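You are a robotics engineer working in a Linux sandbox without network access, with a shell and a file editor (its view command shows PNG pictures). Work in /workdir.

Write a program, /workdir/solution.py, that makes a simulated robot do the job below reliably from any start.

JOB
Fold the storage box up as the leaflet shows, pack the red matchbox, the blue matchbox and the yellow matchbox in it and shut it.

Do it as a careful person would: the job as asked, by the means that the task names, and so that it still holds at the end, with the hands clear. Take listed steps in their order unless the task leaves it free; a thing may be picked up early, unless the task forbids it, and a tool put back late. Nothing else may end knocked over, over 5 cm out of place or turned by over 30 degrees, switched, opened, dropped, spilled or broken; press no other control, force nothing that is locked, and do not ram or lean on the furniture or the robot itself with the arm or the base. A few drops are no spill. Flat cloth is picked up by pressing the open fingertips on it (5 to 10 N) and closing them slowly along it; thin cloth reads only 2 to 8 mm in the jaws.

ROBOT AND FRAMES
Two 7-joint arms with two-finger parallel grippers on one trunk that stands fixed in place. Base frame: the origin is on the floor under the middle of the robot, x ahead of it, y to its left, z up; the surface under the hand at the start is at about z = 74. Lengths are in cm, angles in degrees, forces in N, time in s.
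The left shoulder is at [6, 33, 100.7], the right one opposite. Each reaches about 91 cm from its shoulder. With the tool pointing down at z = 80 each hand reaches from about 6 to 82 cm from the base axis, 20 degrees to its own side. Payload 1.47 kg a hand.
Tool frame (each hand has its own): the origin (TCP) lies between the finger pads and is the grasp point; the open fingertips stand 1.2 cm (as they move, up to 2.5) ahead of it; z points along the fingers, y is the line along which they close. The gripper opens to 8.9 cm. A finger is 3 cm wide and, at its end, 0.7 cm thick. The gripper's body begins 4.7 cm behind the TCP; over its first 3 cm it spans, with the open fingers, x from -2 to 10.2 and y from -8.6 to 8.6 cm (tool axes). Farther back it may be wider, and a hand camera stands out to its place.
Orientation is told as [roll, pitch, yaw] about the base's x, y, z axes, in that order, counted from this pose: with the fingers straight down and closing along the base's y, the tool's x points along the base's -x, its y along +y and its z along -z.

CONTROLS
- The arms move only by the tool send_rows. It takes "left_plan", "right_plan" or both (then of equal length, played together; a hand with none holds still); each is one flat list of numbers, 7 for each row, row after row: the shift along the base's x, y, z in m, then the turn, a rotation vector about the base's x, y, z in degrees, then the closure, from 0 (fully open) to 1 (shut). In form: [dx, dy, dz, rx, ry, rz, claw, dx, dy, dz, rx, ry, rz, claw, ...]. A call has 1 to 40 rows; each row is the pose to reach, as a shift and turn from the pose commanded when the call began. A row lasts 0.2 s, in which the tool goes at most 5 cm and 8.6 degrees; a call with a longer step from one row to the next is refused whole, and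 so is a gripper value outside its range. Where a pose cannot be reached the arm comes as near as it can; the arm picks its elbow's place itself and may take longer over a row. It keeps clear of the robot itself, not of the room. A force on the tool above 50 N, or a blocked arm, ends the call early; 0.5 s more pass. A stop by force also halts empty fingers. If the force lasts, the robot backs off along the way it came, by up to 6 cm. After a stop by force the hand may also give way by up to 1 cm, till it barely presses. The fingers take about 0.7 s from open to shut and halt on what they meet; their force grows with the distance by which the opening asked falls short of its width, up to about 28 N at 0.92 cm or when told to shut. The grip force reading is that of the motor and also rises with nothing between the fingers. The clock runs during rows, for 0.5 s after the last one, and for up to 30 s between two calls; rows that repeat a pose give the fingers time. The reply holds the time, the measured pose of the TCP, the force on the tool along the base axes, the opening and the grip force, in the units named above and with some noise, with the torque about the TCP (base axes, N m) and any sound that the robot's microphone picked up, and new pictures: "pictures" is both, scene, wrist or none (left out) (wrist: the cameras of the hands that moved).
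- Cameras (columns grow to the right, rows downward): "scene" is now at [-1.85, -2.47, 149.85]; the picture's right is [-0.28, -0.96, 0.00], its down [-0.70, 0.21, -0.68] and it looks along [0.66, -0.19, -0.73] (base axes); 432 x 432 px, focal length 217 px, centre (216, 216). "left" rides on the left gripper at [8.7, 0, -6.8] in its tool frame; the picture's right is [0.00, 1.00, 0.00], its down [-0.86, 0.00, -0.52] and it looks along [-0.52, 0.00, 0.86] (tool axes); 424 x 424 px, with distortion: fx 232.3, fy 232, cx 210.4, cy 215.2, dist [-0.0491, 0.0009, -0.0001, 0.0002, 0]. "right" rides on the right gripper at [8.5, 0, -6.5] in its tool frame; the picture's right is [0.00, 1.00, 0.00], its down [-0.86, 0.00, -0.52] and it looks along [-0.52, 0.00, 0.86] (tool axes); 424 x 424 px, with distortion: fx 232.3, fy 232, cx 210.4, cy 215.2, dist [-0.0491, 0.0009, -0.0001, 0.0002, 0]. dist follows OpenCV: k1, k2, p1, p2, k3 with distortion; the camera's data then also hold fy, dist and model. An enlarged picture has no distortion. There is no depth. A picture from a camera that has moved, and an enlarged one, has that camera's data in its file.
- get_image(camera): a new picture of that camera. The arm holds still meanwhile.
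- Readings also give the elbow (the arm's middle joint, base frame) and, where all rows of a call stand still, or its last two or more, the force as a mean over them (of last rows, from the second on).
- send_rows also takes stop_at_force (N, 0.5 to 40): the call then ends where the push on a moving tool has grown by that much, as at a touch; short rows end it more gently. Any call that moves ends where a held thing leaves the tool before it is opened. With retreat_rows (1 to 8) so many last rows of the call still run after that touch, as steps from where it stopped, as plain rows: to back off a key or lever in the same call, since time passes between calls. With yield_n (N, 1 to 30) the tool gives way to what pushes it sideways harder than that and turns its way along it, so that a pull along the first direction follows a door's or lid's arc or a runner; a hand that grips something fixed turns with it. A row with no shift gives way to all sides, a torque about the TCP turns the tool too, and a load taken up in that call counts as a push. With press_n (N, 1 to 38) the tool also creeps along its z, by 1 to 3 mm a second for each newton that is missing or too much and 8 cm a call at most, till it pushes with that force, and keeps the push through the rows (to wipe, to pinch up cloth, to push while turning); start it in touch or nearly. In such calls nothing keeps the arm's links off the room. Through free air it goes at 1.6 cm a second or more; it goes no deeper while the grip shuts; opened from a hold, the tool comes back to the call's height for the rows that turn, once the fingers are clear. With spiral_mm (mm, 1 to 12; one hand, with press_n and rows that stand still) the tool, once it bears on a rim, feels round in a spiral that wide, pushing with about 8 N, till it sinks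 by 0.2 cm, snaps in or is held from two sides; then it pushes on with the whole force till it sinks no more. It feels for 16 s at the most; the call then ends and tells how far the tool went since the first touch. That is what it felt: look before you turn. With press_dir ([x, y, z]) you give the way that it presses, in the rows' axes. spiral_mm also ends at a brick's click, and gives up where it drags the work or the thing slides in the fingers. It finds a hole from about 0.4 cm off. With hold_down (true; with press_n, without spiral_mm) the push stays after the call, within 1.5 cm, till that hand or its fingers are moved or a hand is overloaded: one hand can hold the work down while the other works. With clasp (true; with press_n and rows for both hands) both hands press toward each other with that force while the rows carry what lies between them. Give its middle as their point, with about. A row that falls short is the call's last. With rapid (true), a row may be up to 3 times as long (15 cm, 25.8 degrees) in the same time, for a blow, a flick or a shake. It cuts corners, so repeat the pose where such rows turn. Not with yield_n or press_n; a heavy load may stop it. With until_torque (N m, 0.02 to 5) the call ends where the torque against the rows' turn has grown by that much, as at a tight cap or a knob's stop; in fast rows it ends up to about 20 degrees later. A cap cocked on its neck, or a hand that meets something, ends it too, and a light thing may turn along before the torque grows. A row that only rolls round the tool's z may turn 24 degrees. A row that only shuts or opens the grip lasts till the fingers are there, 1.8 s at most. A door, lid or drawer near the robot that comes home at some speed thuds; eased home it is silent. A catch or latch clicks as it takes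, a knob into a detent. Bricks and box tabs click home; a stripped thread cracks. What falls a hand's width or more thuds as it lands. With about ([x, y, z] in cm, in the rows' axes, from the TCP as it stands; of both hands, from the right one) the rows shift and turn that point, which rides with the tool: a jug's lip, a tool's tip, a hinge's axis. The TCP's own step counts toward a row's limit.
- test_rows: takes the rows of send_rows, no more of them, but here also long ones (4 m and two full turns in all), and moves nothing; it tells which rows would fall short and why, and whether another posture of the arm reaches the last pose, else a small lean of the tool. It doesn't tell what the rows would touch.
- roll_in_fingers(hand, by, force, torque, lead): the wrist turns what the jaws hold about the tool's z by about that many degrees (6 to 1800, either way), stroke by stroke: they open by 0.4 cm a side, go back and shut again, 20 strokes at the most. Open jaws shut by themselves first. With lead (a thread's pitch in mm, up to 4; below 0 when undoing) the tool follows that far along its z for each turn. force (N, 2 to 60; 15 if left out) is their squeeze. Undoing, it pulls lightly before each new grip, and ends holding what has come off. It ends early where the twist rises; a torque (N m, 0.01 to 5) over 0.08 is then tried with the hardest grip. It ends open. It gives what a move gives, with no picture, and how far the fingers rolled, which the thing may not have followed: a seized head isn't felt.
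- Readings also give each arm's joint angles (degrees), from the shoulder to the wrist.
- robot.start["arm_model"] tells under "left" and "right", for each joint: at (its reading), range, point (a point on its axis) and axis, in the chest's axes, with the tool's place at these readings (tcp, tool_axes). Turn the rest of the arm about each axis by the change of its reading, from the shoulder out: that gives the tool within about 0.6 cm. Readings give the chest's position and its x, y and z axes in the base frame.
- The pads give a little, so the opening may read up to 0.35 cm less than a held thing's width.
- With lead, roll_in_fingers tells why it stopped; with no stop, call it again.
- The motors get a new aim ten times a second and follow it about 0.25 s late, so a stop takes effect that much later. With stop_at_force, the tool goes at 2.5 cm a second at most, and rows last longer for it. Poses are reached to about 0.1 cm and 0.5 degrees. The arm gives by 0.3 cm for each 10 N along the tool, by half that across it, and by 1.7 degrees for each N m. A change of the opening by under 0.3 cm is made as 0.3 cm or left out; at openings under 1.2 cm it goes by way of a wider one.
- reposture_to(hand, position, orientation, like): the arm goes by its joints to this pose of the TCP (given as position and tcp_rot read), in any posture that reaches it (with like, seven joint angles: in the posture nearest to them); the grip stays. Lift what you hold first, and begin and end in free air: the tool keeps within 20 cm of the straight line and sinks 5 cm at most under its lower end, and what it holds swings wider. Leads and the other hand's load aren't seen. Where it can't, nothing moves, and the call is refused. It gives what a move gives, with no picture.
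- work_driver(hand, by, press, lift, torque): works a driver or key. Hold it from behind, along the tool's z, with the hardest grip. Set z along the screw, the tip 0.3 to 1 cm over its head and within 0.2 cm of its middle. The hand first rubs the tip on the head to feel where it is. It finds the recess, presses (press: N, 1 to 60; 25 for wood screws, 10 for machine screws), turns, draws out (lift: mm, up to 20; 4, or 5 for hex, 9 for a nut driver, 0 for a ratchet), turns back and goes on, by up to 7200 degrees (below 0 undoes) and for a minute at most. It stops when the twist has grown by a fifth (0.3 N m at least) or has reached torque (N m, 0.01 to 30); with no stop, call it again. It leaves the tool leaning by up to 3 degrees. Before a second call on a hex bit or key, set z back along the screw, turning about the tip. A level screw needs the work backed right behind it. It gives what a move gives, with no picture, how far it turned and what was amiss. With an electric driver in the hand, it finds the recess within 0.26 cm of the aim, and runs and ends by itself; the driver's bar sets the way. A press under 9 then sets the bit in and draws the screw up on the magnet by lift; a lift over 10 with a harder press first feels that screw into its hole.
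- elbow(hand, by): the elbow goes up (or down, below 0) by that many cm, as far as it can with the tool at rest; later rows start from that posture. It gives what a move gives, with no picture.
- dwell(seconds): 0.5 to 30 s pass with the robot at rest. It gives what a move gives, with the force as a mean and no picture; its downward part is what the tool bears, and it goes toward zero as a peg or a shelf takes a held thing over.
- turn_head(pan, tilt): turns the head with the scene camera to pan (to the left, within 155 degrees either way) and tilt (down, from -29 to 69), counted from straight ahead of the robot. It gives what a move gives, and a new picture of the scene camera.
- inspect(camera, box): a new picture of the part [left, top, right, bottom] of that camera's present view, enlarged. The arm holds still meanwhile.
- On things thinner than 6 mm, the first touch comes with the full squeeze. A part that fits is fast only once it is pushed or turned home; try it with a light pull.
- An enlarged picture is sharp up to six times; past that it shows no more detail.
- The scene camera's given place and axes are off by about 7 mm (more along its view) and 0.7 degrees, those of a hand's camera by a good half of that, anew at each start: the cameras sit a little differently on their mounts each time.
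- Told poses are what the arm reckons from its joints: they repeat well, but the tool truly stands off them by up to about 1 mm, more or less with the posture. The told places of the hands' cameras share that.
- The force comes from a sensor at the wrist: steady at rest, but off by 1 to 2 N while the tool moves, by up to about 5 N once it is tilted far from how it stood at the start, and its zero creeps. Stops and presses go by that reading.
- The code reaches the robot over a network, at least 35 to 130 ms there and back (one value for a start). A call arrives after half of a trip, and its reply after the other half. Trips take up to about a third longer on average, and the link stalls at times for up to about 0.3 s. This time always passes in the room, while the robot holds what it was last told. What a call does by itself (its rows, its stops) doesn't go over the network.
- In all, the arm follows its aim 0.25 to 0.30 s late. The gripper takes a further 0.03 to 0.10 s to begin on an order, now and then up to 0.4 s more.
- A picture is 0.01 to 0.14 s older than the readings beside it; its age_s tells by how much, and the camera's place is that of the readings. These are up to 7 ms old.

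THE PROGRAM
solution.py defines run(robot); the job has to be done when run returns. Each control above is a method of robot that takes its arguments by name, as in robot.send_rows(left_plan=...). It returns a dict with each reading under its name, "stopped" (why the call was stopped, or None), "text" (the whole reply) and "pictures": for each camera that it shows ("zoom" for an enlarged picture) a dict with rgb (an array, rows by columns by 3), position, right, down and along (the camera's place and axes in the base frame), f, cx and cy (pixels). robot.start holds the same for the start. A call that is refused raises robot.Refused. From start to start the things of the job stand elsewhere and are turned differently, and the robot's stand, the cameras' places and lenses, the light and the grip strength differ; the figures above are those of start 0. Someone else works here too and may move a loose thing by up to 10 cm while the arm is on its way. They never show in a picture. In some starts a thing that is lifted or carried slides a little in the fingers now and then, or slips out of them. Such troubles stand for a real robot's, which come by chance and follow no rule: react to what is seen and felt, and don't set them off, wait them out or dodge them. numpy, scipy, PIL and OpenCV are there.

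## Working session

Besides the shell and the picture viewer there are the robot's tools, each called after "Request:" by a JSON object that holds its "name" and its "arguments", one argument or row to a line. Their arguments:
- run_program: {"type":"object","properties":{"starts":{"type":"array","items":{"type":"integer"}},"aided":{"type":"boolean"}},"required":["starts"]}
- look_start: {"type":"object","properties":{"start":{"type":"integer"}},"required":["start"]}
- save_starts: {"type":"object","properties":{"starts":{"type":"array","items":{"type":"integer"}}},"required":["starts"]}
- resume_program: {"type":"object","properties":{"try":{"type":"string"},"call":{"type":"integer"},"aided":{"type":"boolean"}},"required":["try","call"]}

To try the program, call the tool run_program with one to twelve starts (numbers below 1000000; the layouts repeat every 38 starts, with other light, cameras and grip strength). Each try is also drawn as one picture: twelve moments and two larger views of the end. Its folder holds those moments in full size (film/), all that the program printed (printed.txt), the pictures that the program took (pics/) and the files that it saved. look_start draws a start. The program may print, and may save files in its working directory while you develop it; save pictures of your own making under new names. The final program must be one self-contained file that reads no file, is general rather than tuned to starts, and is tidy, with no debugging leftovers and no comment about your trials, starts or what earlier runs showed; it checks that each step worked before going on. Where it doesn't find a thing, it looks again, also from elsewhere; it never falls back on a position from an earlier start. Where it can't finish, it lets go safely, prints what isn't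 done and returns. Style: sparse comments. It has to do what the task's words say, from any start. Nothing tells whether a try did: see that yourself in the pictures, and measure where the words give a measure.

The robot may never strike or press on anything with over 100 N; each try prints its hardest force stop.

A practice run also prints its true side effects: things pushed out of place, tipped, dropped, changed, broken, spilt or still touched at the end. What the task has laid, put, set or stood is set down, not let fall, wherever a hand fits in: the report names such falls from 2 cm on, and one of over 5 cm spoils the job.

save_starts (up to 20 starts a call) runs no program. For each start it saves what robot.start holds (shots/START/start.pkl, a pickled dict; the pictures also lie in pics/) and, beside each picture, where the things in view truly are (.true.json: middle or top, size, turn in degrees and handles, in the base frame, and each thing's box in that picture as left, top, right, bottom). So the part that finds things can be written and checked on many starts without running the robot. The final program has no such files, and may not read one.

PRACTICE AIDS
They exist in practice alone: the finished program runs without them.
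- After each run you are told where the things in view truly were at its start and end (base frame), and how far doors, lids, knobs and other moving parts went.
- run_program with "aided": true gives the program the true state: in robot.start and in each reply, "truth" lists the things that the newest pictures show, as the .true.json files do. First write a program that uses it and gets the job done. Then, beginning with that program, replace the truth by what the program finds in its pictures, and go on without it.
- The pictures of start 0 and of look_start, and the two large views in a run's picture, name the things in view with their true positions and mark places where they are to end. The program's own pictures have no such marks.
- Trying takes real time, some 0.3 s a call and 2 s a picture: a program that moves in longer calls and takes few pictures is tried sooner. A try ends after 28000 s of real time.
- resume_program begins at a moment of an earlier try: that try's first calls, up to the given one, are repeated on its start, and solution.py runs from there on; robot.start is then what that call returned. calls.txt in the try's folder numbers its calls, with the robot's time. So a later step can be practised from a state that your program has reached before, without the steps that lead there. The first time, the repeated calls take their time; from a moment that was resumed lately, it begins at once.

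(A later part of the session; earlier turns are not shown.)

Request:
{"name": "run_program", "arguments": {
  "starts": [140,141,142,143,144,145,146,147,148,149,150,151]
}}

```text
start 140: the program ran to its end; ended at 1124 s after 576 calls; force stops 0; side effects: none; picture: runs/084_start140/film.png
truly, at the start (base frame, cm): storage box middle [58.2, -34.8, 74.1], turned -83.0 degrees; red matchbox middle [67.9, -7.4, 74.8], turned 96.0 degrees; storage box inside top [58.6, -34.8, 74.2], turned -83.0 degrees; blue matchbox middle [73.9, -54.9, 74.8], turned 79.0 degrees; yellow matchbox middle [81.9, -3.7, 74.8], turned -42.0 degrees; storage box right front ear middle [51.7, -46.4, 74.1], turned to -0.0 degrees (shut 90.0, open 0.0); short paste brush middle [69.4, 1.5, 83.6], turned -90.0 degrees; yellow little drawer middle [61.0, 10.5, 79.2], turned 0.0 degrees; storage box front wall middle [50.2, -35.8, 74.1], turned to 0.0 degrees (shut 90.0, open 0.0); storage box right outer wall middle [59.6, -46.0, 74.1], turned to -0.0 degrees (shut 90.0, open 0.0); storage box right wall top middle [59.9, -48.9, 74.1], turned to 0.0 degrees (shut 90.0, open 0.0); storage box right inner wall middle [60.3, -51.8, 74.1], turned to 0.0 degrees (shut 90.0, open 0.0); storage box left inner wall middle [56.1, -17.8, 74.1], turned to 0.0 degrees (shut 90.0, open 0.0); glue pot middle [68.5, 1.5, 77.3], turned -90.0 degrees; storage box left wall top middle [56.4, -20.7, 74.1], turned to 0.0 degrees (shut 90.0, open 0.0); storage box left front ear middle [49.0, -25.2, 74.1], turned to -0.0 degrees (shut 90.0, open 0.0)
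truly, at the end (base frame, cm): storage box middle [53.5, -26.2, 74.1], turned -84.0 degrees; red matchbox middle [53.8, -31.4, 75.0], turned -173.0 degrees; storage box inside top [53.9, -26.1, 74.2], turned -84.0 degrees; yellow matchbox middle [53.4, -26.3, 75.0], turned 5.0 degrees; storage box right wall top middle [54.4, -34.5, 79.5], turned to 88.8 degrees (shut 90.0, open 0.0); storage box left wall top middle [52.6, -17.8, 79.5], turned to 88.0 degrees (shut 90.0, open 0.0); storage box left front ear middle [49.6, -18.2, 76.7], turned to 89.5 degrees (shut 90.0, open 0.0); storage box right outer wall middle [54.4, -34.7, 76.8], turned to 89.5 degrees (shut 90.0, open 0.0); storage box left outer wall middle [52.6, -17.6, 76.8], turned to 89.5 degrees (shut 90.0, open 0.0); storage box right lid wing middle [54.3, -33.9, 77.3], turned to 88.9 degrees (shut 90.0, open 0.0); storage box left lid wing middle [52.7, -18.5, 77.3], turned to 90.8 degrees (shut 90.0, open 0.0); storage box left inner wall middle [52.7, -18.1, 76.9], turned to 91.3 degrees (shut 90.0, open 0.0); storage box right back ear middle [57.4, -34.2, 76.6], turned to 89.5 degrees (shut 90.0, open 0.0); storage box left back ear middle [55.6, -17.5, 76.6], turned to 89.5 degrees (shut 90.0, open 0.0); yellow little drawer middle [61.0, 10.5, 79.2], turned 0.0 degrees; short paste brush middle [69.4, 1.5, 83.6], turned -90.0 degrees
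truly, parts that move: storage box right front ear turns from 90 (shut) to 0 (open) degrees: -0 at the start, -4.7 to 164.5 on the way, 89.5 at the end; storage box front wall turns from 90 (shut) to 0 (open) degrees: 0 at the start, 0 to 140 on the way, 89.7 at the end; storage box right outer wall turns from 90 (shut) to 0 (open) degrees: -0 at the start, -0 to 90.4 on the way, 89.5 at the end; storage box right wall top turns from 90 (shut) to 0 (open) degrees: 0 at the start, 0 to 103.3 on the way, 88.8 at the end; storage box right inner wall turns from 90 (shut) to 0 (open) degrees: 0 at the start, 0 to 94.1 on the way, 90.5 at the end; storage box left inner wall turns from 90 (shut) to 0 (open) degrees: 0 at the start, 0 to 104.1 on the way, 91.3 at the end; storage box left wall top turns from 90 (shut) to 0 (open) degrees: 0 at the start, -0.3 to 100.6 on the way, 88 at the end; storage box left front ear turns from 90 (shut) to 0 (open) degrees: -0 at the start, -4.7 to 160.8 on the way, 89.5 at the end
The box is folded, packed and shut.

start 141: the program ran to its end; ended at 1052 s after 557 calls; force stops 0; side effects: none; picture: runs/084_start141/film.png
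truly, at the start (base frame, cm): storage box middle [47.7, -24.9, 74.1], turned -79.0 degrees; red matchbox middle [74.8, -0.2, 74.8], turned 173.0 degrees; storage box inside top [48.0, -24.9, 74.2], turned -79.0 degrees; blue matchbox middle [68.0, -48.5, 74.8], turned -82.0 degrees; yellow matchbox middle [61.1, -8.6, 75.0], turned -49.0 degrees; short paste brush middle [59.4, 1.5, 83.6], turned -90.0 degrees; yellow little drawer middle [51.0, 10.5, 79.2], turned 0.0 degrees; glue pot middle [58.5, 1.5, 77.3], turned -90.0 degrees; red little drawer middle [64.5, 10.0, 79.2], turned -86.0 degrees; storage box left inner wall middle [44.5, -8.1, 74.1], turned to 0.0 degrees (shut 90.0, open 0.0); storage box left wall top middle [45.0, -11.0, 74.1], turned to 0.0 degrees (shut 90.0, open 0.0); storage box right front ear middle [41.9, -36.9, 74.1], turned to -0.0 degrees (shut 90.0, open 0.0); storage box left outer wall middle [45.5, -13.8, 74.1], turned to 0.0 degrees (shut 90.0, open 0.0); storage box left back ear middle [53.4, -13.0, 74.1], turned to 0.0 degrees (shut 90.0, open 0.0); little chest middle [59.5, 25.7, 78.4], turned -90.0 degrees; storage box right outer wall middle [49.8, -36.0, 74.1], turned to -0.0 degrees (shut 90.0, open 0.0)
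truly, at the end (base frame, cm): storage box middle [44.6, -29.6, 74.1], turned -80.0 degrees; red matchbox middle [45.1, -34.6, 75.0], turned -169.0 degrees; yellow matchbox middle [44.4, -29.6, 75.0], turned 10.0 degrees; storage box right wall top middle [46.1, -37.9, 79.5], turned to 88.6 degrees (shut 90.0, open 0.0); storage box left wall top middle [43.1, -21.4, 79.5], turned to 88.3 degrees (shut 90.0, open 0.0); storage box right outer wall middle [46.2, -38.1, 76.8], turned to 89.5 degrees (shut 90.0, open 0.0); storage box left front ear middle [40.1, -21.9, 76.7], turned to 89.5 degrees (shut 90.0, open 0.0); storage box right lid wing middle [45.9, -37.2, 77.3], turned to 92.5 degrees (shut 90.0, open 0.0); storage box left outer wall middle [43.0, -21.2, 76.8], turned to 89.5 degrees (shut 90.0, open 0.0); storage box left lid wing middle [43.2, -22.0, 77.3], turned to 91.1 degrees (shut 90.0, open 0.0); storage box left inner wall middle [43.1, -21.7, 76.9], turned to 90.9 degrees (shut 90.0, open 0.0); storage box right back ear middle [49.0, -37.3, 76.6], turned to 89.5 degrees (shut 90.0, open 0.0); storage box left back ear middle [46.0, -20.9, 76.6], turned to 89.5 degrees (shut 90.0, open 0.0); storage box lid middle [44.6, -29.6, 79.3], turned to 91.5 degrees (shut 90.0, open 0.0); short paste brush middle [59.4, 1.5, 83.6], turned -90.0 degrees; yellow little drawer middle [51.0, 10.5, 79.2], turned 0.0 degrees
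truly, parts that move: storage box left inner wall turns from 90 (shut) to 0 (open) degrees: 0 at the start, 0 to 105.1 on the way, 90.9 at the end; storage box left wall top turns from 90 (shut) to 0 (open) degrees: 0 at the start, -0.3 to 100.2 on the way, 88.3 at the end; storage box right front ear turns from 90 (shut) to 0 (open) degrees: -0 at the start, -5.7 to 167.1 on the way, 89.5 at the end; storage box left outer wall turns from 90 (shut) to 0 (open) degrees: 0 at the start, -0.1 to 90.4 on the way, 89.5 at the end; storage box left back ear turns from 90 (shut) to 0 (open) degrees: 0 at the start, -4.1 to 161.1 on the way, 89.5 at the end; storage box right outer wall turns from 90 (shut) to 0 (open) degrees: -0 at the start, -0 to 90.5 on the way, 89.5 at the end; storage box right wall top turns from 90 (shut) to 0 (open) degrees: 0 at the start, 0 to 103.6 on the way, 88.6 at the end; storage box front wall turns from 90 (shut) to 0 (open) degrees: 0 at the start, 0 to 140.5 on the way, 89.7 at the end
The box is folded, packed and shut.

start 142: the program ran to its end; ended at 1071 s after 564 calls; force stops 0; side effects: none; picture: runs/084_start142/film.png
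truly, at the start (base frame, cm): storage box middle [47.2, -23.9, 74.1], turned -106.0 degrees; red matchbox middle [61.3, -1.0, 74.8], turned -10.0 degrees; storage box inside top [47.6, -24.0, 74.2], turned -106.0 degrees; blue matchbox middle [67.7, -46.1, 74.8], turned 112.0 degrees; yellow matchbox middle [64.6, -9.3, 74.8], turned -148.0 degrees; short paste brush middle [59.4, 6.5, 83.6], turned -90.0 degrees; storage box right inner wall middle [42.6, -40.4, 74.1], turned to 0.0 degrees (shut 90.0, open 0.0); storage box right wall top middle [43.3, -37.6, 74.1], turned to 0.0 degrees (shut 90.0, open 0.0); storage box right outer wall middle [44.1, -34.8, 74.1], turned to -0.0 degrees (shut 90.0, open 0.0); storage box right back ear middle [51.9, -36.3, 74.1], turned to 0.0 degrees (shut 90.0, open 0.0); storage box right front ear middle [36.7, -32.0, 74.1], turned to -0.0 degrees (shut 90.0, open 0.0); storage box right lid wing middle [60.1, -37.6, 74.1], turned to 0.0 degrees (shut 90.0, open 0.0); yellow little drawer middle [51.0, 15.5, 79.2], turned 0.0 degrees; storage box left inner wall middle [51.8, -7.4, 74.1], turned to 0.0 degrees (shut 90.0, open 0.0); glue pot middle [58.5, 6.5, 77.3], turned -90.0 degrees; storage box left wall top middle [51.0, -10.2, 74.1], turned to 0.0 degrees (shut 90.0, open 0.0)
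truly, at the end (base frame, cm): storage box middle [44.0, -29.6, 74.1], turned -79.0 degrees; red matchbox middle [44.7, -35.0, 75.0], turned 11.0 degrees; storage box inside top [44.4, -29.6, 74.2], turned -79.0 degrees; blue matchbox middle [42.7, -24.9, 75.0], turned -169.0 degrees; yellow matchbox middle [43.8, -29.9, 75.0], turned -169.0 degrees; storage box left wall top middle [42.4, -21.4, 79.5], turned to 88.7 degrees (shut 90.0, open 0.0); storage box right wall top middle [45.6, -37.9, 79.5], turned to 88.2 degrees (shut 90.0, open 0.0); storage box left front ear middle [39.4, -22.0, 76.6], turned to 89.5 degrees (shut 90.0, open 0.0); storage box right front ear middle [42.6, -38.4, 76.6], turned to 89.5 degrees (shut 90.0, open 0.0); storage box left outer wall middle [42.4, -21.2, 76.8], turned to 89.5 degrees (shut 90.0, open 0.0); storage box right outer wall middle [45.7, -38.1, 76.8], turned to 89.5 degrees (shut 90.0, open 0.0); storage box right lid wing middle [45.4, -37.2, 77.3], turned to 90.3 degrees (shut 90.0, open 0.0); storage box left lid wing middle [42.5, -22.1, 77.3], turned to 91.6 degrees (shut 90.0, open 0.0); storage box left inner wall middle [42.5, -21.7, 76.9], turned to 90.5 degrees (shut 90.0, open 0.0); storage box right back ear middle [48.5, -37.3, 76.6], turned to 89.5 degrees (shut 90.0, open 0.0); storage box left back ear middle [45.3, -20.9, 76.6], turned to 89.5 degrees (shut 90.0, open 0.0)
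truly, parts that move: storage box right inner wall turns from 90 (shut) to 0 (open) degrees: 0 at the start, 0 to 95 on the way, 91.2 at the end; storage box right wall top turns from 90 (shut) to 0 (open) degrees: 0 at the start, 0 to 103.6 on the way, 88.2 at the end; storage box right outer wall turns from 90 (shut) to 0 (open) degrees: -0 at the start, -0 to 90.5 on the way, 89.5 at the end; storage box right back ear turns from 90 (shut) to 0 (open) degrees: 0 at the start, -3.8 to 158.8 on the way, 89.5 at the end; storage box right front ear turns from 90 (shut) to 0 (open) degrees: -0 at the start, -5.6 to 161.8 on the way, 89.5 at the end; storage box right lid wing turns from 90 (shut) to 0 (open) degrees: 0 at the start, -12 to 152.3 on the way, 90.3 at the end; storage box left inner wall turns from 90 (shut) to 0 (open) degrees: 0 at the start, 0 to 104.3 on the way, 90.5 at the end; storage box left wall top turns from 90 (shut) to 0 (open) degrees: 0 at the start, -0.4 to 102.8 on the way, 88.7 at the end
The box is folded, packed and shut.

start 143: the program ran to its end; ended at 1068 s after 563 calls; force stops 0; side effects: none; picture: runs/084_start143/film.png
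truly, at the start (base frame, cm): storage box middle [37.5, -25.4, 74.1], turned -125.0 degrees; red matchbox middle [60.7, -14.7, 74.8], turned 107.0 degrees; storage box inside top [37.8, -25.6, 74.2], turned -125.0 degrees; blue matchbox middle [55.5, -51.1, 74.8], turned 14.0 degrees; yellow matchbox middle [59.7, 1.6, 74.8], turned 114.0 degrees; short paste brush middle [49.4, 6.5, 83.6], turned -90.0 degrees; storage box right lid wing middle [45.1, -42.7, 74.1], turned to 0.0 degrees (shut 90.0, open 0.0); storage box right back ear middle [37.8, -38.7, 74.1], turned to 0.0 degrees (shut 90.0, open 0.0); storage box lid middle [50.6, -34.6, 74.1], turned to -0.0 degrees (shut 90.0, open 0.0); glue pot middle [48.5, 6.5, 77.3], turned -90.0 degrees; yellow little drawer middle [41.0, 15.5, 79.2], turned 0.0 degrees; storage box tuck flap middle [56.8, -39.0, 74.1], turned to -0.0 degrees (shut 90.0, open 0.0); storage box back wall middle [44.1, -30.0, 74.1], turned to -0.0 degrees (shut 90.0, open 0.0); storage box left front ear middle [37.1, -12.1, 74.1], turned to -0.0 degrees (shut 90.0, open 0.0); storage box right outer wall middle [31.0, -34.7, 74.1], turned to -0.0 degrees (shut 90.0, open 0.0); storage box left inner wall middle [47.3, -11.4, 74.1], turned to 0.0 degrees (shut 90.0, open 0.0)
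truly, at the end (base frame, cm): storage box middle [36.3, -32.9, 74.1], turned -74.0 degrees; red matchbox middle [37.3, -37.5, 75.0], turned -163.0 degrees; storage box inside top [36.7, -32.8, 74.2], turned -74.0 degrees; blue matchbox middle [34.5, -28.7, 75.0], turned 16.0 degrees; yellow matchbox middle [35.9, -33.2, 75.0], turned -166.0 degrees; storage box left wall top middle [34.0, -24.8, 79.5], turned to 87.8 degrees (shut 90.0, open 0.0); storage box right wall top middle [38.6, -40.9, 79.5], turned to 87.7 degrees (shut 90.0, open 0.0); storage box left front ear middle [31.1, -25.7, 76.7], turned to 89.5 degrees (shut 90.0, open 0.0); storage box right front ear middle [35.7, -41.8, 76.7], turned to 89.5 degrees (shut 90.0, open 0.0); storage box left outer wall middle [33.9, -24.6, 76.8], turned to 89.5 degrees (shut 90.0, open 0.0); storage box right outer wall middle [38.6, -41.2, 76.8], turned to 89.5 degrees (shut 90.0, open 0.0); storage box left lid wing middle [34.1, -25.4, 77.3], turned to 89.0 degrees (shut 90.0, open 0.0); storage box right lid wing middle [38.4, -40.4, 77.3], turned to 88.7 degrees (shut 90.0, open 0.0); storage box left inner wall middle [34.0, -25.1, 76.9], turned to 91.5 degrees (shut 90.0, open 0.0); storage box right inner wall middle [38.5, -40.7, 76.9], turned to 91.7 degrees (shut 90.0, open 0.0); storage box left back ear middle [36.8, -24.0, 76.6], turned to 89.5 degrees (shut 90.0, open 0.0)
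truly, parts that move: storage box right lid wing turns from 90 (shut) to 0 (open) degrees: 0 at the start, -11.8 to 152.5 on the way, 88.7 at the end; storage box right back ear turns from 90 (shut) to 0 (open) degrees: 0 at the start, -3.9 to 159.7 on the way, 89.5 at the end; storage box lid turns from 90 (shut) to 0 (open) degrees: -0 at the start, -3.3 to 91.5 on the way, 91.5 at the end; storage box tuck flap turns from 90 (shut) to 0 (open) degrees: -0 at the start, -0 to 117.7 on the way, 88 at the end; storage box back wall turns from 90 (shut) to 0 (open) degrees: -0 at the start, -0 to 90.8 on the way, 90.8 at the end; storage box left front ear turns from 90 (shut) to 0 (open) degrees: -0 at the start, -5.8 to 162.9 on the way, 89.5 at the end; storage box right outer wall turns from 90 (shut) to 0 (open) degrees: -0 at the start, -0 to 90.5 on the way, 89.5 at the end; storage box left inner wall turns from 90 (shut) to 0 (open) degrees: 0 at the start, 0 to 105 on the way, 91.5 at the end
The box is folded, packed and shut.

start 144: the program ran to its end; ended at 1283 s after 652 calls; force stops 0; side effects: none; picture: runs/084_start144/film.png
truly, at the start (base frame, cm): storage box middle [38.8, -12.9, 74.1], turned -77.0 degrees; red matchbox middle [72.3, 3.0, 74.8], turned -178.0 degrees; storage box inside top [39.2, -12.8, 74.2], turned -77.0 degrees; blue matchbox middle [54.5, -36.1, 74.8], turned 107.0 degrees; yellow matchbox middle [62.3, -7.3, 75.0], turned -18.0 degrees; short paste brush middle [49.4, 6.5, 83.6], turned -90.0 degrees; yellow little drawer middle [41.0, 15.5, 79.2], turned 0.0 degrees; storage box right inner wall middle [42.7, -29.5, 74.1], turned to 0.0 degrees (shut 90.0, open 0.0); storage box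 right wall top middle [42.1, -26.7, 74.1], turned to 0.0 degrees (shut 90.0, open 0.0); glue pot middle [48.5, 6.5, 77.3], turned -90.0 degrees; storage box right outer wall middle [41.4, -23.9, 74.1], turned to -0.0 degrees (shut 90.0, open 0.0); storage box right front ear middle [33.6, -25.1, 74.1], turned to -0.0 degrees (shut 90.0, open 0.0); storage box left inner wall middle [34.8, 3.8, 74.1], turned to 0.0 degrees (shut 90.0, open 0.0); storage box left wall top middle [35.5, 1.0, 74.1], turned to 0.0 degrees (shut 90.0, open 0.0); storage box left outer wall middle [36.2, -1.9, 74.1], turned to -0.0 degrees (shut 90.0, open 0.0); storage box left back ear middle [44.0, -0.7, 74.1], turned to 0.0 degrees (shut 90.0, open 0.0)
truly, at the end (base frame, cm): storage box middle [36.4, -33.7, 74.1], turned -74.0 degrees; red matchbox middle [37.4, -38.0, 75.0], turned -166.0 degrees; blue matchbox middle [34.8, -29.5, 75.0], turned -164.0 degrees; yellow matchbox middle [36.1, -34.0, 75.0], turned 17.0 degrees; storage box right wall top middle [38.7, -41.7, 79.5], turned to 87.6 degrees (shut 90.0, open 0.0); storage box left wall top middle [34.1, -25.6, 79.5], turned to 88.8 degrees (shut 90.0, open 0.0); storage box left front ear middle [31.2, -26.5, 76.7], turned to 89.5 degrees (shut 90.0, open 0.0); storage box right front ear middle [35.8, -42.6, 76.7], turned to 89.5 degrees (shut 90.0, open 0.0); storage box left outer wall middle [34.1, -25.4, 76.8], turned to 89.5 degrees (shut 90.0, open 0.0); storage box right outer wall middle [38.7, -42.0, 76.8], turned to 89.5 degrees (shut 90.0, open 0.0); storage box right lid wing middle [38.5, -41.2, 77.3], turned to 88.9 degrees (shut 90.0, open 0.0); storage box left lid wing middle [34.3, -26.3, 77.3],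 turned to 91.2 degrees (shut 90.0, open 0.0); storage box right inner wall middle [38.6, -41.5, 76.9], turned to 91.6 degrees (shut 90.0, open 0.0); storage box left inner wall middle [34.2, -25.9, 76.9], turned to 90.5 degrees (shut 90.0, open 0.0); storage box right back ear middle [41.6, -40.9, 76.6], turned to 89.5 degrees (shut 90.0, open 0.0); storage box left back ear middle [37.0, -24.8, 76.6], turned to 89.5 degrees (shut 90.0, open 0.0)
truly, parts that move: storage box right inner wall turns from 90 (shut) to 0 (open) degrees: 0 at the start, 0 to 96.8 on the way, 91.6 at the end; storage box right wall top turns from 90 (shut) to 0 (open) degrees: 0 at the start, 0 to 103.3 on the way, 87.6 at the end; storage box right outer wall turns from 90 (shut) to 0 (open) degrees: -0 at the start, -0 to 90.4 on the way, 89.5 at the end; storage box right front ear turns from 90 (shut) to 0 (open) degrees: -0 at the start, -9.3 to 159.8 on the way, 89.5 at the end; storage box left inner wall turns from 90 (shut) to 0 (open) degrees: 0 at the start, 0 to 104.6 on the way, 90.5 at the end; storage box left wall top turns from 90 (shut) to 0 (open) degrees: 0 at the start, -0.4 to 102.8 on the way, 88.8 at the end; storage box left outer wall turns from 90 (shut) to 0 (open) degrees: -0 at the start, -0 to 90.5 on the way, 89.5 at the end; storage box left back ear turns from 90 (shut) to 0 (open) degrees: 0 at the start, -4.2 to 160.4 on the way, 89.5 at the end
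The box is folded, packed and shut.

start 145: the program ran to its end; ended at 1014 s after 543 calls; force stops 0; side effects: none; picture: runs/084_start145/film.png
truly, at the start (base frame, cm): storage box middle [48.9, -30.3, 74.1], turned -66.0 degrees; red matchbox middle [68.3, -8.3, 74.8], turned 83.0 degrees; storage box inside top [49.3, -30.1, 74.2], turned -66.0 degrees; blue matchbox middle [66.4, -50.4, 74.8], turned -50.0 degrees; yellow matchbox middle [71.2, -0.5, 74.8], turned -126.0 degrees; short paste brush middle [59.4, 6.5, 83.6], turned -90.0 degrees; glue pot middle [58.5, 6.5, 77.3], turned -90.0 degrees; yellow little drawer middle [51.0, 15.5, 79.2], turned 0.0 degrees; storage box left inner wall middle [42.0, -14.6, 74.1], turned to 0.0 degrees (shut 90.0, open 0.0); storage box left wall top middle [43.2, -17.3, 74.1], turned to 0.0 degrees (shut 90.0, open 0.0); storage box left back ear middle [51.8, -17.3, 74.1], turned to 0.0 degrees (shut 90.0, open 0.0); storage box left outer wall middle [44.3, -20.0, 74.1], turned to -0.0 degrees (shut 90.0, open 0.0); storage box left lid wing middle [59.7, -14.8, 74.1], turned to 0.0 degrees (shut 90.0, open 0.0); red little drawer middle [64.5, 15.0, 79.2], turned -86.0 degrees; storage box left front ear middle [37.4, -23.7, 74.1], turned to -0.0 degrees (shut 90.0, open 0.0); storage box right front ear middle [46.0, -43.2, 74.1], turned to -0.0 degrees (shut 90.0, open 0.0)
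truly, at the end (base frame, cm): storage box middle [44.2, -30.1, 74.1], turned -78.0 degrees; red matchbox middle [44.8, -34.7, 75.0], turned 15.0 degrees; storage box inside top [44.6, -30.0, 74.2], turned -78.0 degrees; yellow matchbox middle [43.8, -30.2, 75.0], turned -166.0 degrees; storage box right wall top middle [46.0, -38.2, 79.5], turned to 89.0 degrees (shut 90.0, open 0.0); storage box left wall top middle [42.4, -21.9, 79.5], turned to 88.3 degrees (shut 90.0, open 0.0); storage box left front ear middle [39.5, -22.5, 76.7], turned to 89.5 degrees (shut 90.0, open 0.0); storage box right outer wall middle [46.1, -38.5, 76.8], turned to 89.5 degrees (shut 90.0, open 0.0); storage box left outer wall middle [42.4, -21.7, 76.8], turned to 89.5 degrees (shut 90.0, open 0.0); storage box right lid wing middle [45.8, -37.7, 77.3], turned to 89.7 degrees (shut 90.0, open 0.0); storage box left lid wing middle [42.5, -22.5, 77.3], turned to 89.7 degrees (shut 90.0, open 0.0); storage box left inner wall middle [42.5, -22.2, 76.9], turned to 90.9 degrees (shut 90.0, open 0.0); storage box right back ear middle [48.9, -37.6, 76.6], turned to 89.5 degrees (shut 90.0, open 0.0); storage box left back ear middle [45.3, -21.3, 76.6], turned to 89.5 degrees (shut 90.0, open 0.0); storage box lid middle [44.3, -30.1, 79.3], turned to 91.5 degrees (shut 90.0, open 0.0); storage box front wall middle [39.0, -31.2, 76.8], turned to 89.7 degrees (shut 90.0, open 0.0)
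truly, parts that move: storage box left inner wall turns from 90 (shut) to 0 (open) degrees: 0 at the start, 0 to 106.5 on the way, 90.9 at the end; storage box left wall top turns from 90 (shut) to 0 (open) degrees: 0 at the start, -0.4 to 101.4 on the way, 88.3 at the end; storage box left back ear turns from 90 (shut) to 0 (open) degrees: 0 at the start, -4.3 to 160.6 on the way, 89.5 at the end; storage box left outer wall turns from 90 (shut) to 0 (open) degrees: -0 at the start, -0 to 90.5 on the way, 89.5 at the end; storage box left lid wing turns from 90 (shut) to 0 (open) degrees: 0 at the start, -3.2 to 151.4 on the way, 89.7 at the end; storage box left front ear turns from 90 (shut) to 0 (open) degrees: -0 at the start, -4.4 to 164.3 on the way, 89.5 at the end; storage box right front ear turns from 90 (shut) to 0 (open) degrees: -0 at the start, -4.4 to 162.7 on the way, 89.5 at the end; storage box front wall turns from 90 (shut) to 0 (open) degrees: 0 at the start, 0 to 139.8 on the way, 89.7 at the end
The box is folded, packed and shut.

start 146: the program ran to its end; ended at 1148 s after 649 calls; force stops 0; side effects: none; picture: runs/084_start146/film.png
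truly, at the start (base frame, cm): storage box middle [49.9, -12.3, 74.1], turned -88.0 degrees; red matchbox middle [71.7, -5.8, 75.0], turned -174.0 degrees; storage box inside top [50.3, -12.3, 74.2], turned -88.0 degrees; blue matchbox middle [60.8, -32.5, 74.8], turned -113.0 degrees; yellow matchbox middle [68.8, 7.1, 74.8], turned 60.0 degrees; storage box right inner wall middle [50.6, -29.4, 74.1], turned to -0.0 degrees (shut 90.0, open 0.0); storage box right wall top middle [50.5, -26.5, 74.1], turned to -0.0 degrees (shut 90.0, open 0.0); storage box right front ear middle [42.5, -23.3, 74.1], turned to -0.0 degrees (shut 90.0, open 0.0); storage box right outer wall middle [50.4, -23.6, 74.1], turned to -0.0 degrees (shut 90.0, open 0.0); short paste brush middle [59.4, 6.5, 83.6], turned -90.0 degrees; yellow little drawer middle [51.0, 15.5, 79.2], turned 0.0 degrees; storage box right back ear middle [58.2, -22.7, 74.1], turned to 0.0 degrees (shut 90.0, open 0.0); storage box left front ear middle [41.6, -2.0, 74.1], turned to -0.0 degrees (shut 90.0, open 0.0); storage box left inner wall middle [49.2, 4.8, 74.1], turned to -0.0 degrees (shut 90.0, open 0.0); storage box left wall top middle [49.4, 1.9, 74.1], turned to -0.0 degrees (shut 90.0, open 0.0); storage box front wall middle [41.9, -12.6, 74.1], turned to 0.0 degrees (shut 90.0, open 0.0)
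truly, at the end (base frame, cm): storage box middle [45.3, -29.5, 74.1], turned -81.0 degrees; red matchbox middle [46.0, -34.5, 75.0], turned -169.0 degrees; storage box inside top [45.7, -29.4, 74.2], turned -81.0 degrees; blue matchbox middle [44.3, -24.5, 75.0], turned -172.0 degrees; yellow matchbox middle [45.0, -29.5, 75.0], turned 9.0 degrees; storage box right wall top middle [46.7, -37.8, 79.5], turned to 88.5 degrees (shut 90.0, open 0.0); storage box left wall top middle [44.0, -21.2, 79.5], turned to 89.4 degrees (shut 90.0, open 0.0); storage box right front ear middle [43.7, -38.2, 76.7], turned to 89.5 degrees (shut 90.0, open 0.0); storage box left front ear middle [41.0, -21.7, 76.7], turned to 89.5 degrees (shut 90.0, open 0.0); storage box right outer wall middle [46.7, -38.0, 76.8], turned to 89.5 degrees (shut 90.0, open 0.0); storage box left outer wall middle [43.9, -21.0, 76.8], turned to 89.5 degrees (shut 90.0, open 0.0); storage box right lid wing middle [46.5, -37.2, 77.3], turned to 89.1 degrees (shut 90.0, open 0.0); storage box right inner wall middle [46.6, -37.5, 76.9], turned to 90.8 degrees (shut 90.0, open 0.0); storage box left lid wing middle [44.0, -21.8, 77.3], turned to 89.2 degrees (shut 90.0, open 0.0); storage box left inner wall middle [44.0, -21.5, 76.9], turned to 89.8 degrees (shut 90.0, open 0.0); storage box right back ear middle [49.6, -37.3, 76.6], turned to 89.5 degrees (shut 90.0, open 0.0)
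truly, parts that move: storage box right inner wall turns from 90 (shut) to 0 (open) degrees: -0 at the start, -0 to 94.5 on the way, 90.8 at the end; storage box right wall top turns from 90 (shut) to 0 (open) degrees: -0 at the start, -0 to 103.3 on the way, 88.5 at the end; storage box right front ear turns from 90 (shut) to 0 (open) degrees: -0 at the start, -9.8 to 161.9 on the way, 89.5 at the end; storage box right outer wall turns from 90 (shut) to 0 (open) degrees: -0 at the start, -0 to 90.4 on the way, 89.5 at the end; storage box right back ear turns from 90 (shut) to 0 (open) degrees: 0 at the start, -4.3 to 161.4 on the way, 89.5 at the end; storage box left front ear turns from 90 (shut) to 0 (open) degrees: -0 at the start, -9.8 to 162.9 on the way, 89.5 at the end; storage box left inner wall turns from 90 (shut) to 0 (open) degrees: -0 at the start, -0 to 94 on the way, 89.8 at the end; storage box left wall top turns from 90 (shut) to 0 (open) degrees: -0 at the start, -0.3 to 103.3 on the way, 89.4 at the end
The box is folded, packed and shut.

start 147: the program ran to its end; ended at 1072 s after 546 calls; force stops 0; side effects: none; picture: runs/084_start147/film.png
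truly, at the start (base frame, cm): storage box middle [43.9, -35.4, 74.1], turned -116.0 degrees; red matchbox middle [68.1, -4.8, 74.8], turned 163.0 degrees; storage box inside top [44.3, -35.6, 74.2], turned -116.0 degrees; blue matchbox middle [68.2, -54.4, 74.8], turned -172.0 degrees; yellow matchbox middle [60.4, -11.6, 74.8], turned 89.0 degrees; storage box right back ear middle [46.3, -48.5, 74.1], turned to 0.0 degrees (shut 90.0, open 0.0); storage box right outer wall middle [38.9, -45.5, 74.1], turned to -0.0 degrees (shut 90.0, open 0.0); storage box right wall top middle [37.6, -48.2, 74.1], turned to 0.0 degrees (shut 90.0, open 0.0); storage box right inner wall middle [36.4, -50.8, 74.1], turned to 0.0 degrees (shut 90.0, open 0.0); storage box right front ear middle [32.1, -41.5, 74.1], turned to -0.0 degrees (shut 90.0, open 0.0); storage box right lid wing middle [54.1, -51.3, 74.1], turned to 0.0 degrees (shut 90.0, open 0.0); storage box back wall middle [51.1, -38.9, 74.1], turned to -0.0 degrees (shut 90.0, open 0.0); short edging strip middle [51.5, 43.3, 75.7], turned -2.0 degrees; short edging strip middle [51.5, 40.2, 75.7], turned 2.0 degrees; long edging strip middle [51.5, 37.1, 75.7], turned 1.0 degrees; storage box lid middle [58.3, -42.4, 74.1], turned to -0.0 degrees (shut 90.0, open 0.0)
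truly, at the end (base frame, cm): red matchbox middle [41.4, -36.9, 75.0], turned -162.0 degrees; storage box left wall top middle [38.1, -23.9, 79.5], turned to 89.2 degrees (shut 90.0, open 0.0); storage box right wall top middle [42.3, -40.1, 79.5], turned to 88.7 degrees (shut 90.0, open 0.0); storage box left outer wall middle [38.1, -23.7, 76.8], turned to 89.5 degrees (shut 90.0, open 0.0); storage box right outer wall middle [42.3, -40.3, 76.8], turned to 89.5 degrees (shut 90.0, open 0.0); storage box right lid wing middle [42.1, -39.5, 77.3], turned to 89.7 degrees (shut 90.0, open 0.0); storage box left inner wall middle [38.2, -24.2, 76.9], turned to 90.1 degrees (shut 90.0, open 0.0); storage box lid middle [40.3, -32.0, 79.3], turned to 91.5 degrees (shut 90.0, open 0.0); storage box front wall middle [35.0, -33.3, 76.8], turned to 89.9 degrees (shut 90.0, open 0.0); short paste brush middle [54.4, 1.5, 83.6], turned -90.0 degrees; yellow little drawer middle [46.0, 10.5, 79.2], turned 0.0 degrees; glue pot middle [53.5, 1.5, 77.3], turned -90.0 degrees; red little drawer middle [59.5, 10.0, 79.2], turned -86.0 degrees; green round tray middle [45.5, -91.6, 75.2], turned 174.0 degrees
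truly, parts that move: storage box right back ear turns from 90 (shut) to 0 (open) degrees: 0 at the start, -4 to 161.5 on the way, 89.5 at the end; storage box right outer wall turns from 90 (shut) to 0 (open) degrees: -0 at the start, -0 to 90.5 on the way, 89.5 at the end; storage box right wall top turns from 90 (shut) to 0 (open) degrees: 0 at the start, 0 to 103.3 on the way, 88.7 at the end; storage box right inner wall turns from 90 (shut) to 0 (open) degrees: 0 at the start, 0 to 101.9 on the way, 90.5 at the end; storage box right front ear turns from 90 (shut) to 0 (open) degrees: -0 at the start, -11.3 to 160 on the way, 89.5 at the end; storage box right lid wing turns from 90 (shut) to 0 (open) degrees: 0 at the start, -11.1 to 151.3 on the way, 89.7 at the end; storage box back wall turns from 90 (shut) to 0 (open) degrees: -0 at the start, -0 to 90.6 on the way, 90.6 at the end; storage box lid turns from 90 (shut) to 0 (open) degrees: -0 at the start, -2.8 to 91.5 on the way, 91.5 at the end
The box is folded, packed and shut.

start 148: the program ran to its end; ended at 1111 s after 578 calls; force stops 0; side effects: none; picture: runs/084_start148/film.png
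truly, at the start (base frame, cm): storage box middle [59.7, -28.2, 74.1], turned -125.0 degrees; red matchbox middle [81.1, -13.4, 74.8], turned 14.0 degrees; storage box inside top [60.0, -28.4, 74.2], turned -125.0 degrees; blue matchbox middle [85.1, -47.0, 74.8], turned 101.0 degrees; yellow matchbox middle [66.6, -1.7, 74.8], turned -8.0 degrees; storage box right inner wall middle [50.0, -42.3, 74.1], turned to 0.0 degrees (shut 90.0, open 0.0); storage box right wall top middle [51.6, -39.9, 74.1], turned to 0.0 degrees (shut 90.0, open 0.0); yellow little drawer middle [61.0, 15.5, 79.2], turned 0.0 degrees; storage box right outer wall middle [53.3, -37.5, 74.1], turned to -0.0 degrees (shut 90.0, open 0.0); storage box right front ear middle [47.2, -32.5, 74.1], turned to -0.0 degrees (shut 90.0, open 0.0); short paste brush middle [69.4, 6.5, 83.6], turned -90.0 degrees; storage box right back ear middle [60.2, -41.4, 74.1], turned to 0.0 degrees (shut 90.0, open 0.0); glue pot middle [68.5, 6.5, 77.3], turned -90.0 degrees; storage box right lid wing middle [67.5, -45.3, 74.1], turned to 0.0 degrees (shut 90.0, open 0.0); storage box front wall middle [53.1, -23.6, 74.1], turned to 0.0 degrees (shut 90.0, open 0.0); storage box back wall middle [66.3, -32.7, 74.1], turned to -0.0 degrees (shut 90.0, open 0.0)
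truly, at the end (base frame, cm): storage box middle [53.9, -26.3, 74.1], turned -86.0 degrees; red matchbox middle [53.8, -31.3, 75.0], turned 5.0 degrees; storage box inside top [54.3, -26.3, 74.2], turned -86.0 degrees; blue matchbox middle [53.1, -21.6, 75.0], turned -176.0 degrees; yellow matchbox middle [53.5, -26.4, 75.0], turned 4.0 degrees; storage box right wall top middle [54.5, -34.7, 79.5], turned to 87.3 degrees (shut 90.0, open 0.0); storage box left wall top middle [53.2, -17.9, 79.5], turned to 88.4 degrees (shut 90.0, open 0.0); storage box left front ear middle [50.2, -18.2, 76.7], turned to 89.5 degrees (shut 90.0, open 0.0); storage box right outer wall middle [54.5, -34.9, 76.8], turned to 89.5 degrees (shut 90.0, open 0.0); storage box left outer wall middle [53.2, -17.7, 76.8], turned to 89.5 degrees (shut 90.0, open 0.0); storage box right lid wing middle [54.4, -34.0, 77.3], turned to 90.6 degrees (shut 90.0, open 0.0); storage box left lid wing middle [53.2, -18.7, 77.3], turned to 92.3 degrees (shut 90.0, open 0.0); storage box left inner wall middle [53.2, -18.2, 76.9], turned to 90.9 degrees (shut 90.0, open 0.0); storage box left back ear middle [56.2, -17.7, 76.6], turned to 89.5 degrees (shut 90.0, open 0.0); short paste brush middle [69.4, 6.5, 83.6], turned -90.0 degrees; storage box lid middle [53.9, -26.3, 79.3], turned to 91.5 degrees (shut 90.0, open 0.0)
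truly, parts that move: storage box right inner wall turns from 90 (shut) to 0 (open) degrees: 0 at the start, 0 to 97 on the way, 92 at the end; storage box right wall top turns from 90 (shut) to 0 (open) degrees: 0 at the start, 0 to 103.4 on the way, 87.3 at the end; storage box right outer wall turns from 90 (shut) to 0 (open) degrees: -0 at the start, -0 to 90.4 on the way, 89.5 at the end; storage box right front ear turns from 90 (shut) to 0 (open) degrees: -0 at the start, -9.7 to 163.3 on the way, 89.5 at the end; storage box right back ear turns from 90 (shut) to 0 (open) degrees: 0 at the start, -3.6 to 161.1 on the way, 89.5 at the end; storage box right lid wing turns from 90 (shut) to 0 (open) degrees: 0 at the start, -10.3 to 154.1 on the way, 90.6 at the end; storage box front wall turns from 90 (shut) to 0 (open) degrees: 0 at the start, 0 to 142.2 on the way, 89.7 at the end; storage box back wall turns from 90 (shut) to 0 (open) degrees: -0 at the start, -0.1 to 90.8 on the way, 90.8 at the end
The box is folded, packed and shut.

start 149: the program ran to its end; ended at 1098 s after 560 calls; force stops 0; side effects: none; picture: runs/084_start149/film.png
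truly, at the start (base frame, cm): storage box middle [51.6, -21.9, 74.1], turned -66.0 degrees; red matchbox middle [72.6, -7.1, 75.0], turned 62.0 degrees; storage box inside top [52.0, -21.8, 74.2], turned -66.0 degrees; blue matchbox middle [69.8, -35.3, 74.8], turned -37.0 degrees; yellow matchbox middle [85.1, 0.9, 74.8], turned 8.0 degrees; short paste brush middle [64.4, 6.5, 83.6], turned -90.0 degrees; storage box right front ear middle [48.8, -34.9, 74.1], turned to -0.0 degrees (shut 90.0, open 0.0); yellow little drawer middle [56.0, 15.5, 79.2], turned 0.0 degrees; storage box right outer wall middle [56.2, -32.2, 74.1], turned to -0.0 degrees (shut 90.0, open 0.0); storage box right wall top middle [57.5, -34.9, 74.1], turned to -0.0 degrees (shut 90.0, open 0.0); storage box right inner wall middle [58.6, -37.5, 74.1], turned to -0.0 degrees (shut 90.0, open 0.0); storage box front wall middle [44.3, -25.2, 74.1], turned to 0.0 degrees (shut 90.0, open 0.0); storage box left inner wall middle [44.6, -6.3, 74.1], turned to -0.0 degrees (shut 90.0, open 0.0); glue pot middle [63.5, 6.5, 77.3], turned -90.0 degrees; storage box right back ear middle [63.2, -28.4, 74.1], turned to 0.0 degrees (shut 90.0, open 0.0); storage box left wall top middle [45.7, -9.0, 74.1], turned to -0.0 degrees (shut 90.0, open 0.0)
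truly, at the end (base frame, cm): storage box middle [49.1, -28.1, 74.1], turned -82.0 degrees; red matchbox middle [49.5, -32.9, 75.0], turned 9.0 degrees; storage box inside top [49.5, -28.0, 74.2], turned -82.0 degrees; blue matchbox middle [48.0, -22.9, 75.0], turned 8.0 degrees; yellow matchbox middle [48.7, -27.9, 75.0], turned 7.0 degrees; storage box right wall top middle [50.2, -36.4, 79.5], turned to 88.7 degrees (shut 90.0, open 0.0); storage box left wall top middle [47.9, -19.8, 79.5], turned to 88.4 degrees (shut 90.0, open 0.0); storage box right outer wall middle [50.3, -36.6, 76.8], turned to 89.5 degrees (shut 90.0, open 0.0); storage box left front ear middle [44.9, -20.2, 76.7], turned to 89.5 degrees (shut 90.0, open 0.0); storage box right lid wing middle [50.1, -35.7, 77.3], turned to 90.7 degrees (shut 90.0, open 0.0); storage box left outer wall middle [47.9, -19.6, 76.8], turned to 89.5 degrees (shut 90.0, open 0.0); storage box right inner wall middle [50.2, -36.1, 76.9], turned to 90.5 degrees (shut 90.0, open 0.0); storage box left lid wing middle [48.0, -20.4, 77.3], turned to 89.0 degrees (shut 90.0, open 0.0); storage box left inner wall middle [48.0, -20.1, 76.9], turned to 90.8 degrees (shut 90.0, open 0.0); storage box right back ear middle [53.2, -36.0, 76.6], turned to 89.5 degrees (shut 90.0, open 0.0); storage box left back ear middle [50.9, -19.4, 76.6], turned to 89.5 degrees (shut 90.0, open 0.0)
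truly, parts that move: storage box right front ear turns from 90 (shut) to 0 (open) degrees: -0 at the start, -7.9 to 163.3 on the way, 89.5 at the end; storage box right outer wall turns from 90 (shut) to 0 (open) degrees: -0 at the start, -0 to 90.4 on the way, 89.5 at the end; storage box right wall top turns from 90 (shut) to 0 (open) degrees: -0 at the start, -0 to 103.4 on the way, 88.7 at the end; storage box right inner wall turns from 90 (shut) to 0 (open) degrees: -0 at the start, -0 to 104 on the way, 90.5 at the end; storage box front wall turns from 90 (shut) to 0 (open) degrees: 0 at the start, 0 to 141.6 on the way, 89.7 at the end; storage box left inner wall turns from 90 (shut) to 0 (open) degrees: -0 at the start, -0 to 107.1 on the way, 90.8 at the end; storage box right back ear turns from 90 (shut) to 0 (open) degrees: 0 at the start, -4 to 163.6 on the way, 89.5 at the end; storage box left wall top turns from 90 (shut) to 0 (open) degrees: -0 at the start, -0.3 to 103.3 on the way, 88.4 at the end
The box is folded, packed and shut.

start 150: the program ran to its end; ended at 1134 s after 576 calls; force stops 1, the hardest at 50 N; side effects: none; picture: runs/084_start150/film.png
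truly, at the start (base frame, cm): storage box middle [33.0, -30.5, 74.1], turned -104.0 degrees; red matchbox middle [50.5, -14.0, 74.8], turned 74.0 degrees; storage box inside top [33.4, -30.6, 74.2], turned -104.0 degrees; blue matchbox middle [48.4, -52.2, 74.8], turned 154.0 degrees; yellow matchbox middle [57.7, -3.2, 74.8], turned -70.0 degrees; short paste brush middle [44.4, 1.5, 83.6], turned -90.0 degrees; storage box right inner wall middle [28.9, -47.1, 74.1], turned to 0.0 degrees (shut 90.0, open 0.0); storage box right back ear middle [38.1, -42.7, 74.1], turned to 0.0 degrees (shut 90.0, open 0.0); storage box right wall top middle [29.6, -44.3, 74.1], turned to 0.0 degrees (shut 90.0, open 0.0); glue pot middle [43.5, 1.5, 77.3], turned -90.0 degrees; storage box right lid wing middle [46.4, -43.8, 74.1], turned to 0.0 degrees (shut 90.0, open 0.0); storage box right outer wall middle [30.3, -41.5, 74.1], turned to -0.0 degrees (shut 90.0, open 0.0); yellow little drawer middle [36.0, 10.5, 79.2], turned 0.0 degrees; storage box left inner wall middle [37.1, -13.9, 74.1], turned to 0.0 degrees (shut 90.0, open 0.0); storage box left wall top middle [36.5, -16.7, 74.1], turned to 0.0 degrees (shut 90.0, open 0.0); red little drawer middle [49.5, 10.0, 79.2], turned -86.0 degrees
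truly, at the end (base frame, cm): storage box middle [36.9, -32.5, 74.1], turned -73.0 degrees; red matchbox middle [38.1, -37.3, 75.0], turned 19.0 degrees; storage box inside top [37.2, -32.4, 74.2], turned -73.0 degrees; blue matchbox middle [35.0, -27.6, 75.0], turned -165.0 degrees; yellow matchbox middle [36.7, -32.5, 75.0], turned 17.0 degrees; storage box right wall top middle [39.3, -40.5, 79.5], turned to 88.9 degrees (shut 90.0, open 0.0); storage box left wall top middle [34.4, -24.5, 79.5], turned to 87.8 degrees (shut 90.0, open 0.0); storage box right front ear middle [36.4, -41.4, 76.6], turned to 89.5 degrees (shut 90.0, open 0.0); storage box right outer wall middle [39.4, -40.7, 76.8], turned to 89.5 degrees (shut 90.0, open 0.0); storage box left front ear middle [31.5, -25.4, 76.6], turned to 89.5 degrees (shut 90.0, open 0.0); storage box right lid wing middle [39.1, -39.9, 77.3], turned to 90.9 degrees (shut 90.0, open 0.0); storage box left outer wall middle [34.3, -24.3, 76.8], turned to 89.5 degrees (shut 90.0, open 0.0); storage box left lid wing middle [34.5, -25.1, 77.3], turned to 88.9 degrees (shut 90.0, open 0.0); storage box left inner wall middle [34.5, -24.8, 76.9], turned to 91.4 degrees (shut 90.0, open 0.0); storage box right back ear middle [42.2, -39.6, 76.6], turned to 89.5 degrees (shut 90.0, open 0.0); storage box left back ear middle [37.3, -23.6, 76.6], turned to 89.5 degrees (shut 90.0, open 0.0)
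truly, parts that move: storage box right inner wall turns from 90 (shut) to 0 (open) degrees: 0 at the start, 0 to 100.9 on the way, 90.3 at the end; storage box right back ear turns from 90 (shut) to 0 (open) degrees: 0 at the start, -4 to 162 on the way, 89.5 at the end; storage box right wall top turns from 90 (shut) to 0 (open) degrees: 0 at the start, 0 to 103.6 on the way, 88.9 at the end; storage box right lid wing turns from 90 (shut) to 0 (open) degrees: 0 at the start, -9 to 154.5 on the way, 90.9 at the end; storage box right outer wall turns from 90 (shut) to 0 (open) degrees: -0 at the start, -0 to 90.4 on the way, 89.5 at the end; storage box left inner wall turns from 90 (shut) to 0 (open) degrees: 0 at the start, 0 to 92.4 on the way, 91.4 at the end; storage box left wall top turns from 90 (shut) to 0 (open) degrees: 0 at the start, -0.3 to 103.2 on the way, 87.8 at the end; storage box right front ear turns from 90 (shut) to 0 (open) degrees: -0 at the start, -8.4 to 162.3 on the way, 89.5 at the end
Letting go because a move of the right hand was stopped by force.
The box is folded, packed and shut.

start 151: the program ran to its end; ended at 1146 s after 590 calls; force stops 0; side effects: none; picture: runs/084_start151/film.png
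truly, at the start (base frame, cm): storage box middle [38.3, -17.9, 74.1], turned -89.0 degrees; red matchbox middle [56.2, 1.8, 74.8], turned -96.0 degrees; storage box inside top [38.7, -17.9, 74.2], turned -89.0 degrees; blue matchbox middle [56.7, -46.3, 74.8], turned 105.0 degrees; yellow matchbox middle [66.3, 4.6, 74.8], turned 161.0 degrees; short paste brush middle [49.4, 6.5, 83.6], turned -90.0 degrees; glue pot middle [48.5, 6.5, 77.3], turned -90.0 degrees; yellow little drawer middle [41.0, 15.5, 79.2], turned 0.0 degrees; red little drawer middle [54.5, 15.0, 79.2], turned -86.0 degrees; storage box left inner wall middle [38.1, -0.7, 74.1], turned to 0.0 degrees (shut 90.0, open 0.0); storage box left wall top middle [38.1, -3.6, 74.1], turned to 0.0 degrees (shut 90.0, open 0.0); storage box left back ear middle [46.0, -7.1, 74.1], turned to 0.0 degrees (shut 90.0, open 0.0); storage box left outer wall middle [38.1, -6.6, 74.1], turned to -0.0 degrees (shut 90.0, open 0.0); storage box left lid wing middle [54.3, -7.9, 74.1], turned to 0.0 degrees (shut 90.0, open 0.0); storage box right inner wall middle [38.5, -35.0, 74.1], turned to 0.0 degrees (shut 90.0, open 0.0); storage box right wall top middle [38.4, -32.1, 74.1], turned to 0.0 degrees (shut 90.0, open 0.0)
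truly, at the end (base frame, cm): storage box middle [35.3, -32.9, 74.1], turned -73.0 degrees; red matchbox middle [36.2, -37.6, 75.0], turned -161.0 degrees; yellow matchbox middle [34.8, -33.1, 75.0], turned -163.0 degrees; storage box right wall top middle [37.7, -40.9, 79.5], turned to 87.7 degrees (shut 90.0, open 0.0); storage box left wall top middle [32.9, -24.9, 79.5], turned to 88.9 degrees (shut 90.0, open 0.0); storage box left front ear middle [30.0, -25.8, 76.7], turned to 89.5 degrees (shut 90.0, open 0.0); storage box right outer wall middle [37.8, -41.1, 76.8], turned to 89.5 degrees (shut 90.0, open 0.0); storage box left outer wall middle [32.8, -24.7, 76.8], turned to 89.5 degrees (shut 90.0, open 0.0); storage box right lid wing middle [37.5, -40.3, 77.3], turned to 90.3 degrees (shut 90.0, open 0.0); storage box left lid wing middle [33.0, -25.5, 77.3], turned to 89.9 degrees (shut 90.0, open 0.0); storage box left inner wall middle [33.0, -25.2, 76.9], turned to 90.4 degrees (shut 90.0, open 0.0); storage box right back ear middle [40.6, -40.1, 76.6], turned to 89.5 degrees (shut 90.0, open 0.0); storage box left back ear middle [35.8, -24.0, 76.6], turned to 89.5 degrees (shut 90.0, open 0.0); storage box lid middle [35.4, -32.9, 79.3], turned to 91.5 degrees (shut 90.0, open 0.0); storage box front wall middle [30.2, -34.5, 76.8], turned to 89.7 degrees (shut 90.0, open 0.0); storage box tuck flap middle [30.4, -34.4, 76.7], turned to 88.0 degrees (shut 90.0, open 0.0)
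truly, parts that move: storage box left inner wall turns from 90 (shut) to 0 (open) degrees: 0 at the start, 0 to 97.2 on the way, 90.4 at the end; storage box left wall top turns from 90 (shut) to 0 (open) degrees: 0 at the start, -0.4 to 100.2 on the way, 88.9 at the end; storage box left back ear turns from 90 (shut) to 0 (open) degrees: 0 at the start, -4.4 to 157.7 on the way, 89.5 at the end; storage box left outer wall turns from 90 (shut) to 0 (open) degrees: -0 at the start, -0 to 90.5 on the way, 89.5 at the end; storage box left lid wing turns from 90 (shut) to 0 (open) degrees: 0 at the start, -3.3 to 152.1 on the way, 89.9 at the end; storage box right inner wall turns from 90 (shut) to 0 (open) degrees: 0 at the start, 0 to 94.6 on the way, 91.7 at the end; storage box right wall top turns from 90 (shut) to 0 (open) degrees: 0 at the start, 0 to 103.4 on the way, 87.7 at the end; storage box right outer wall turns from 90 (shut) to 0 (open) degrees: -0 at the start, -0 to 90.4 on the way, 89.5 at the end
The box is folded, packed and shut.
```

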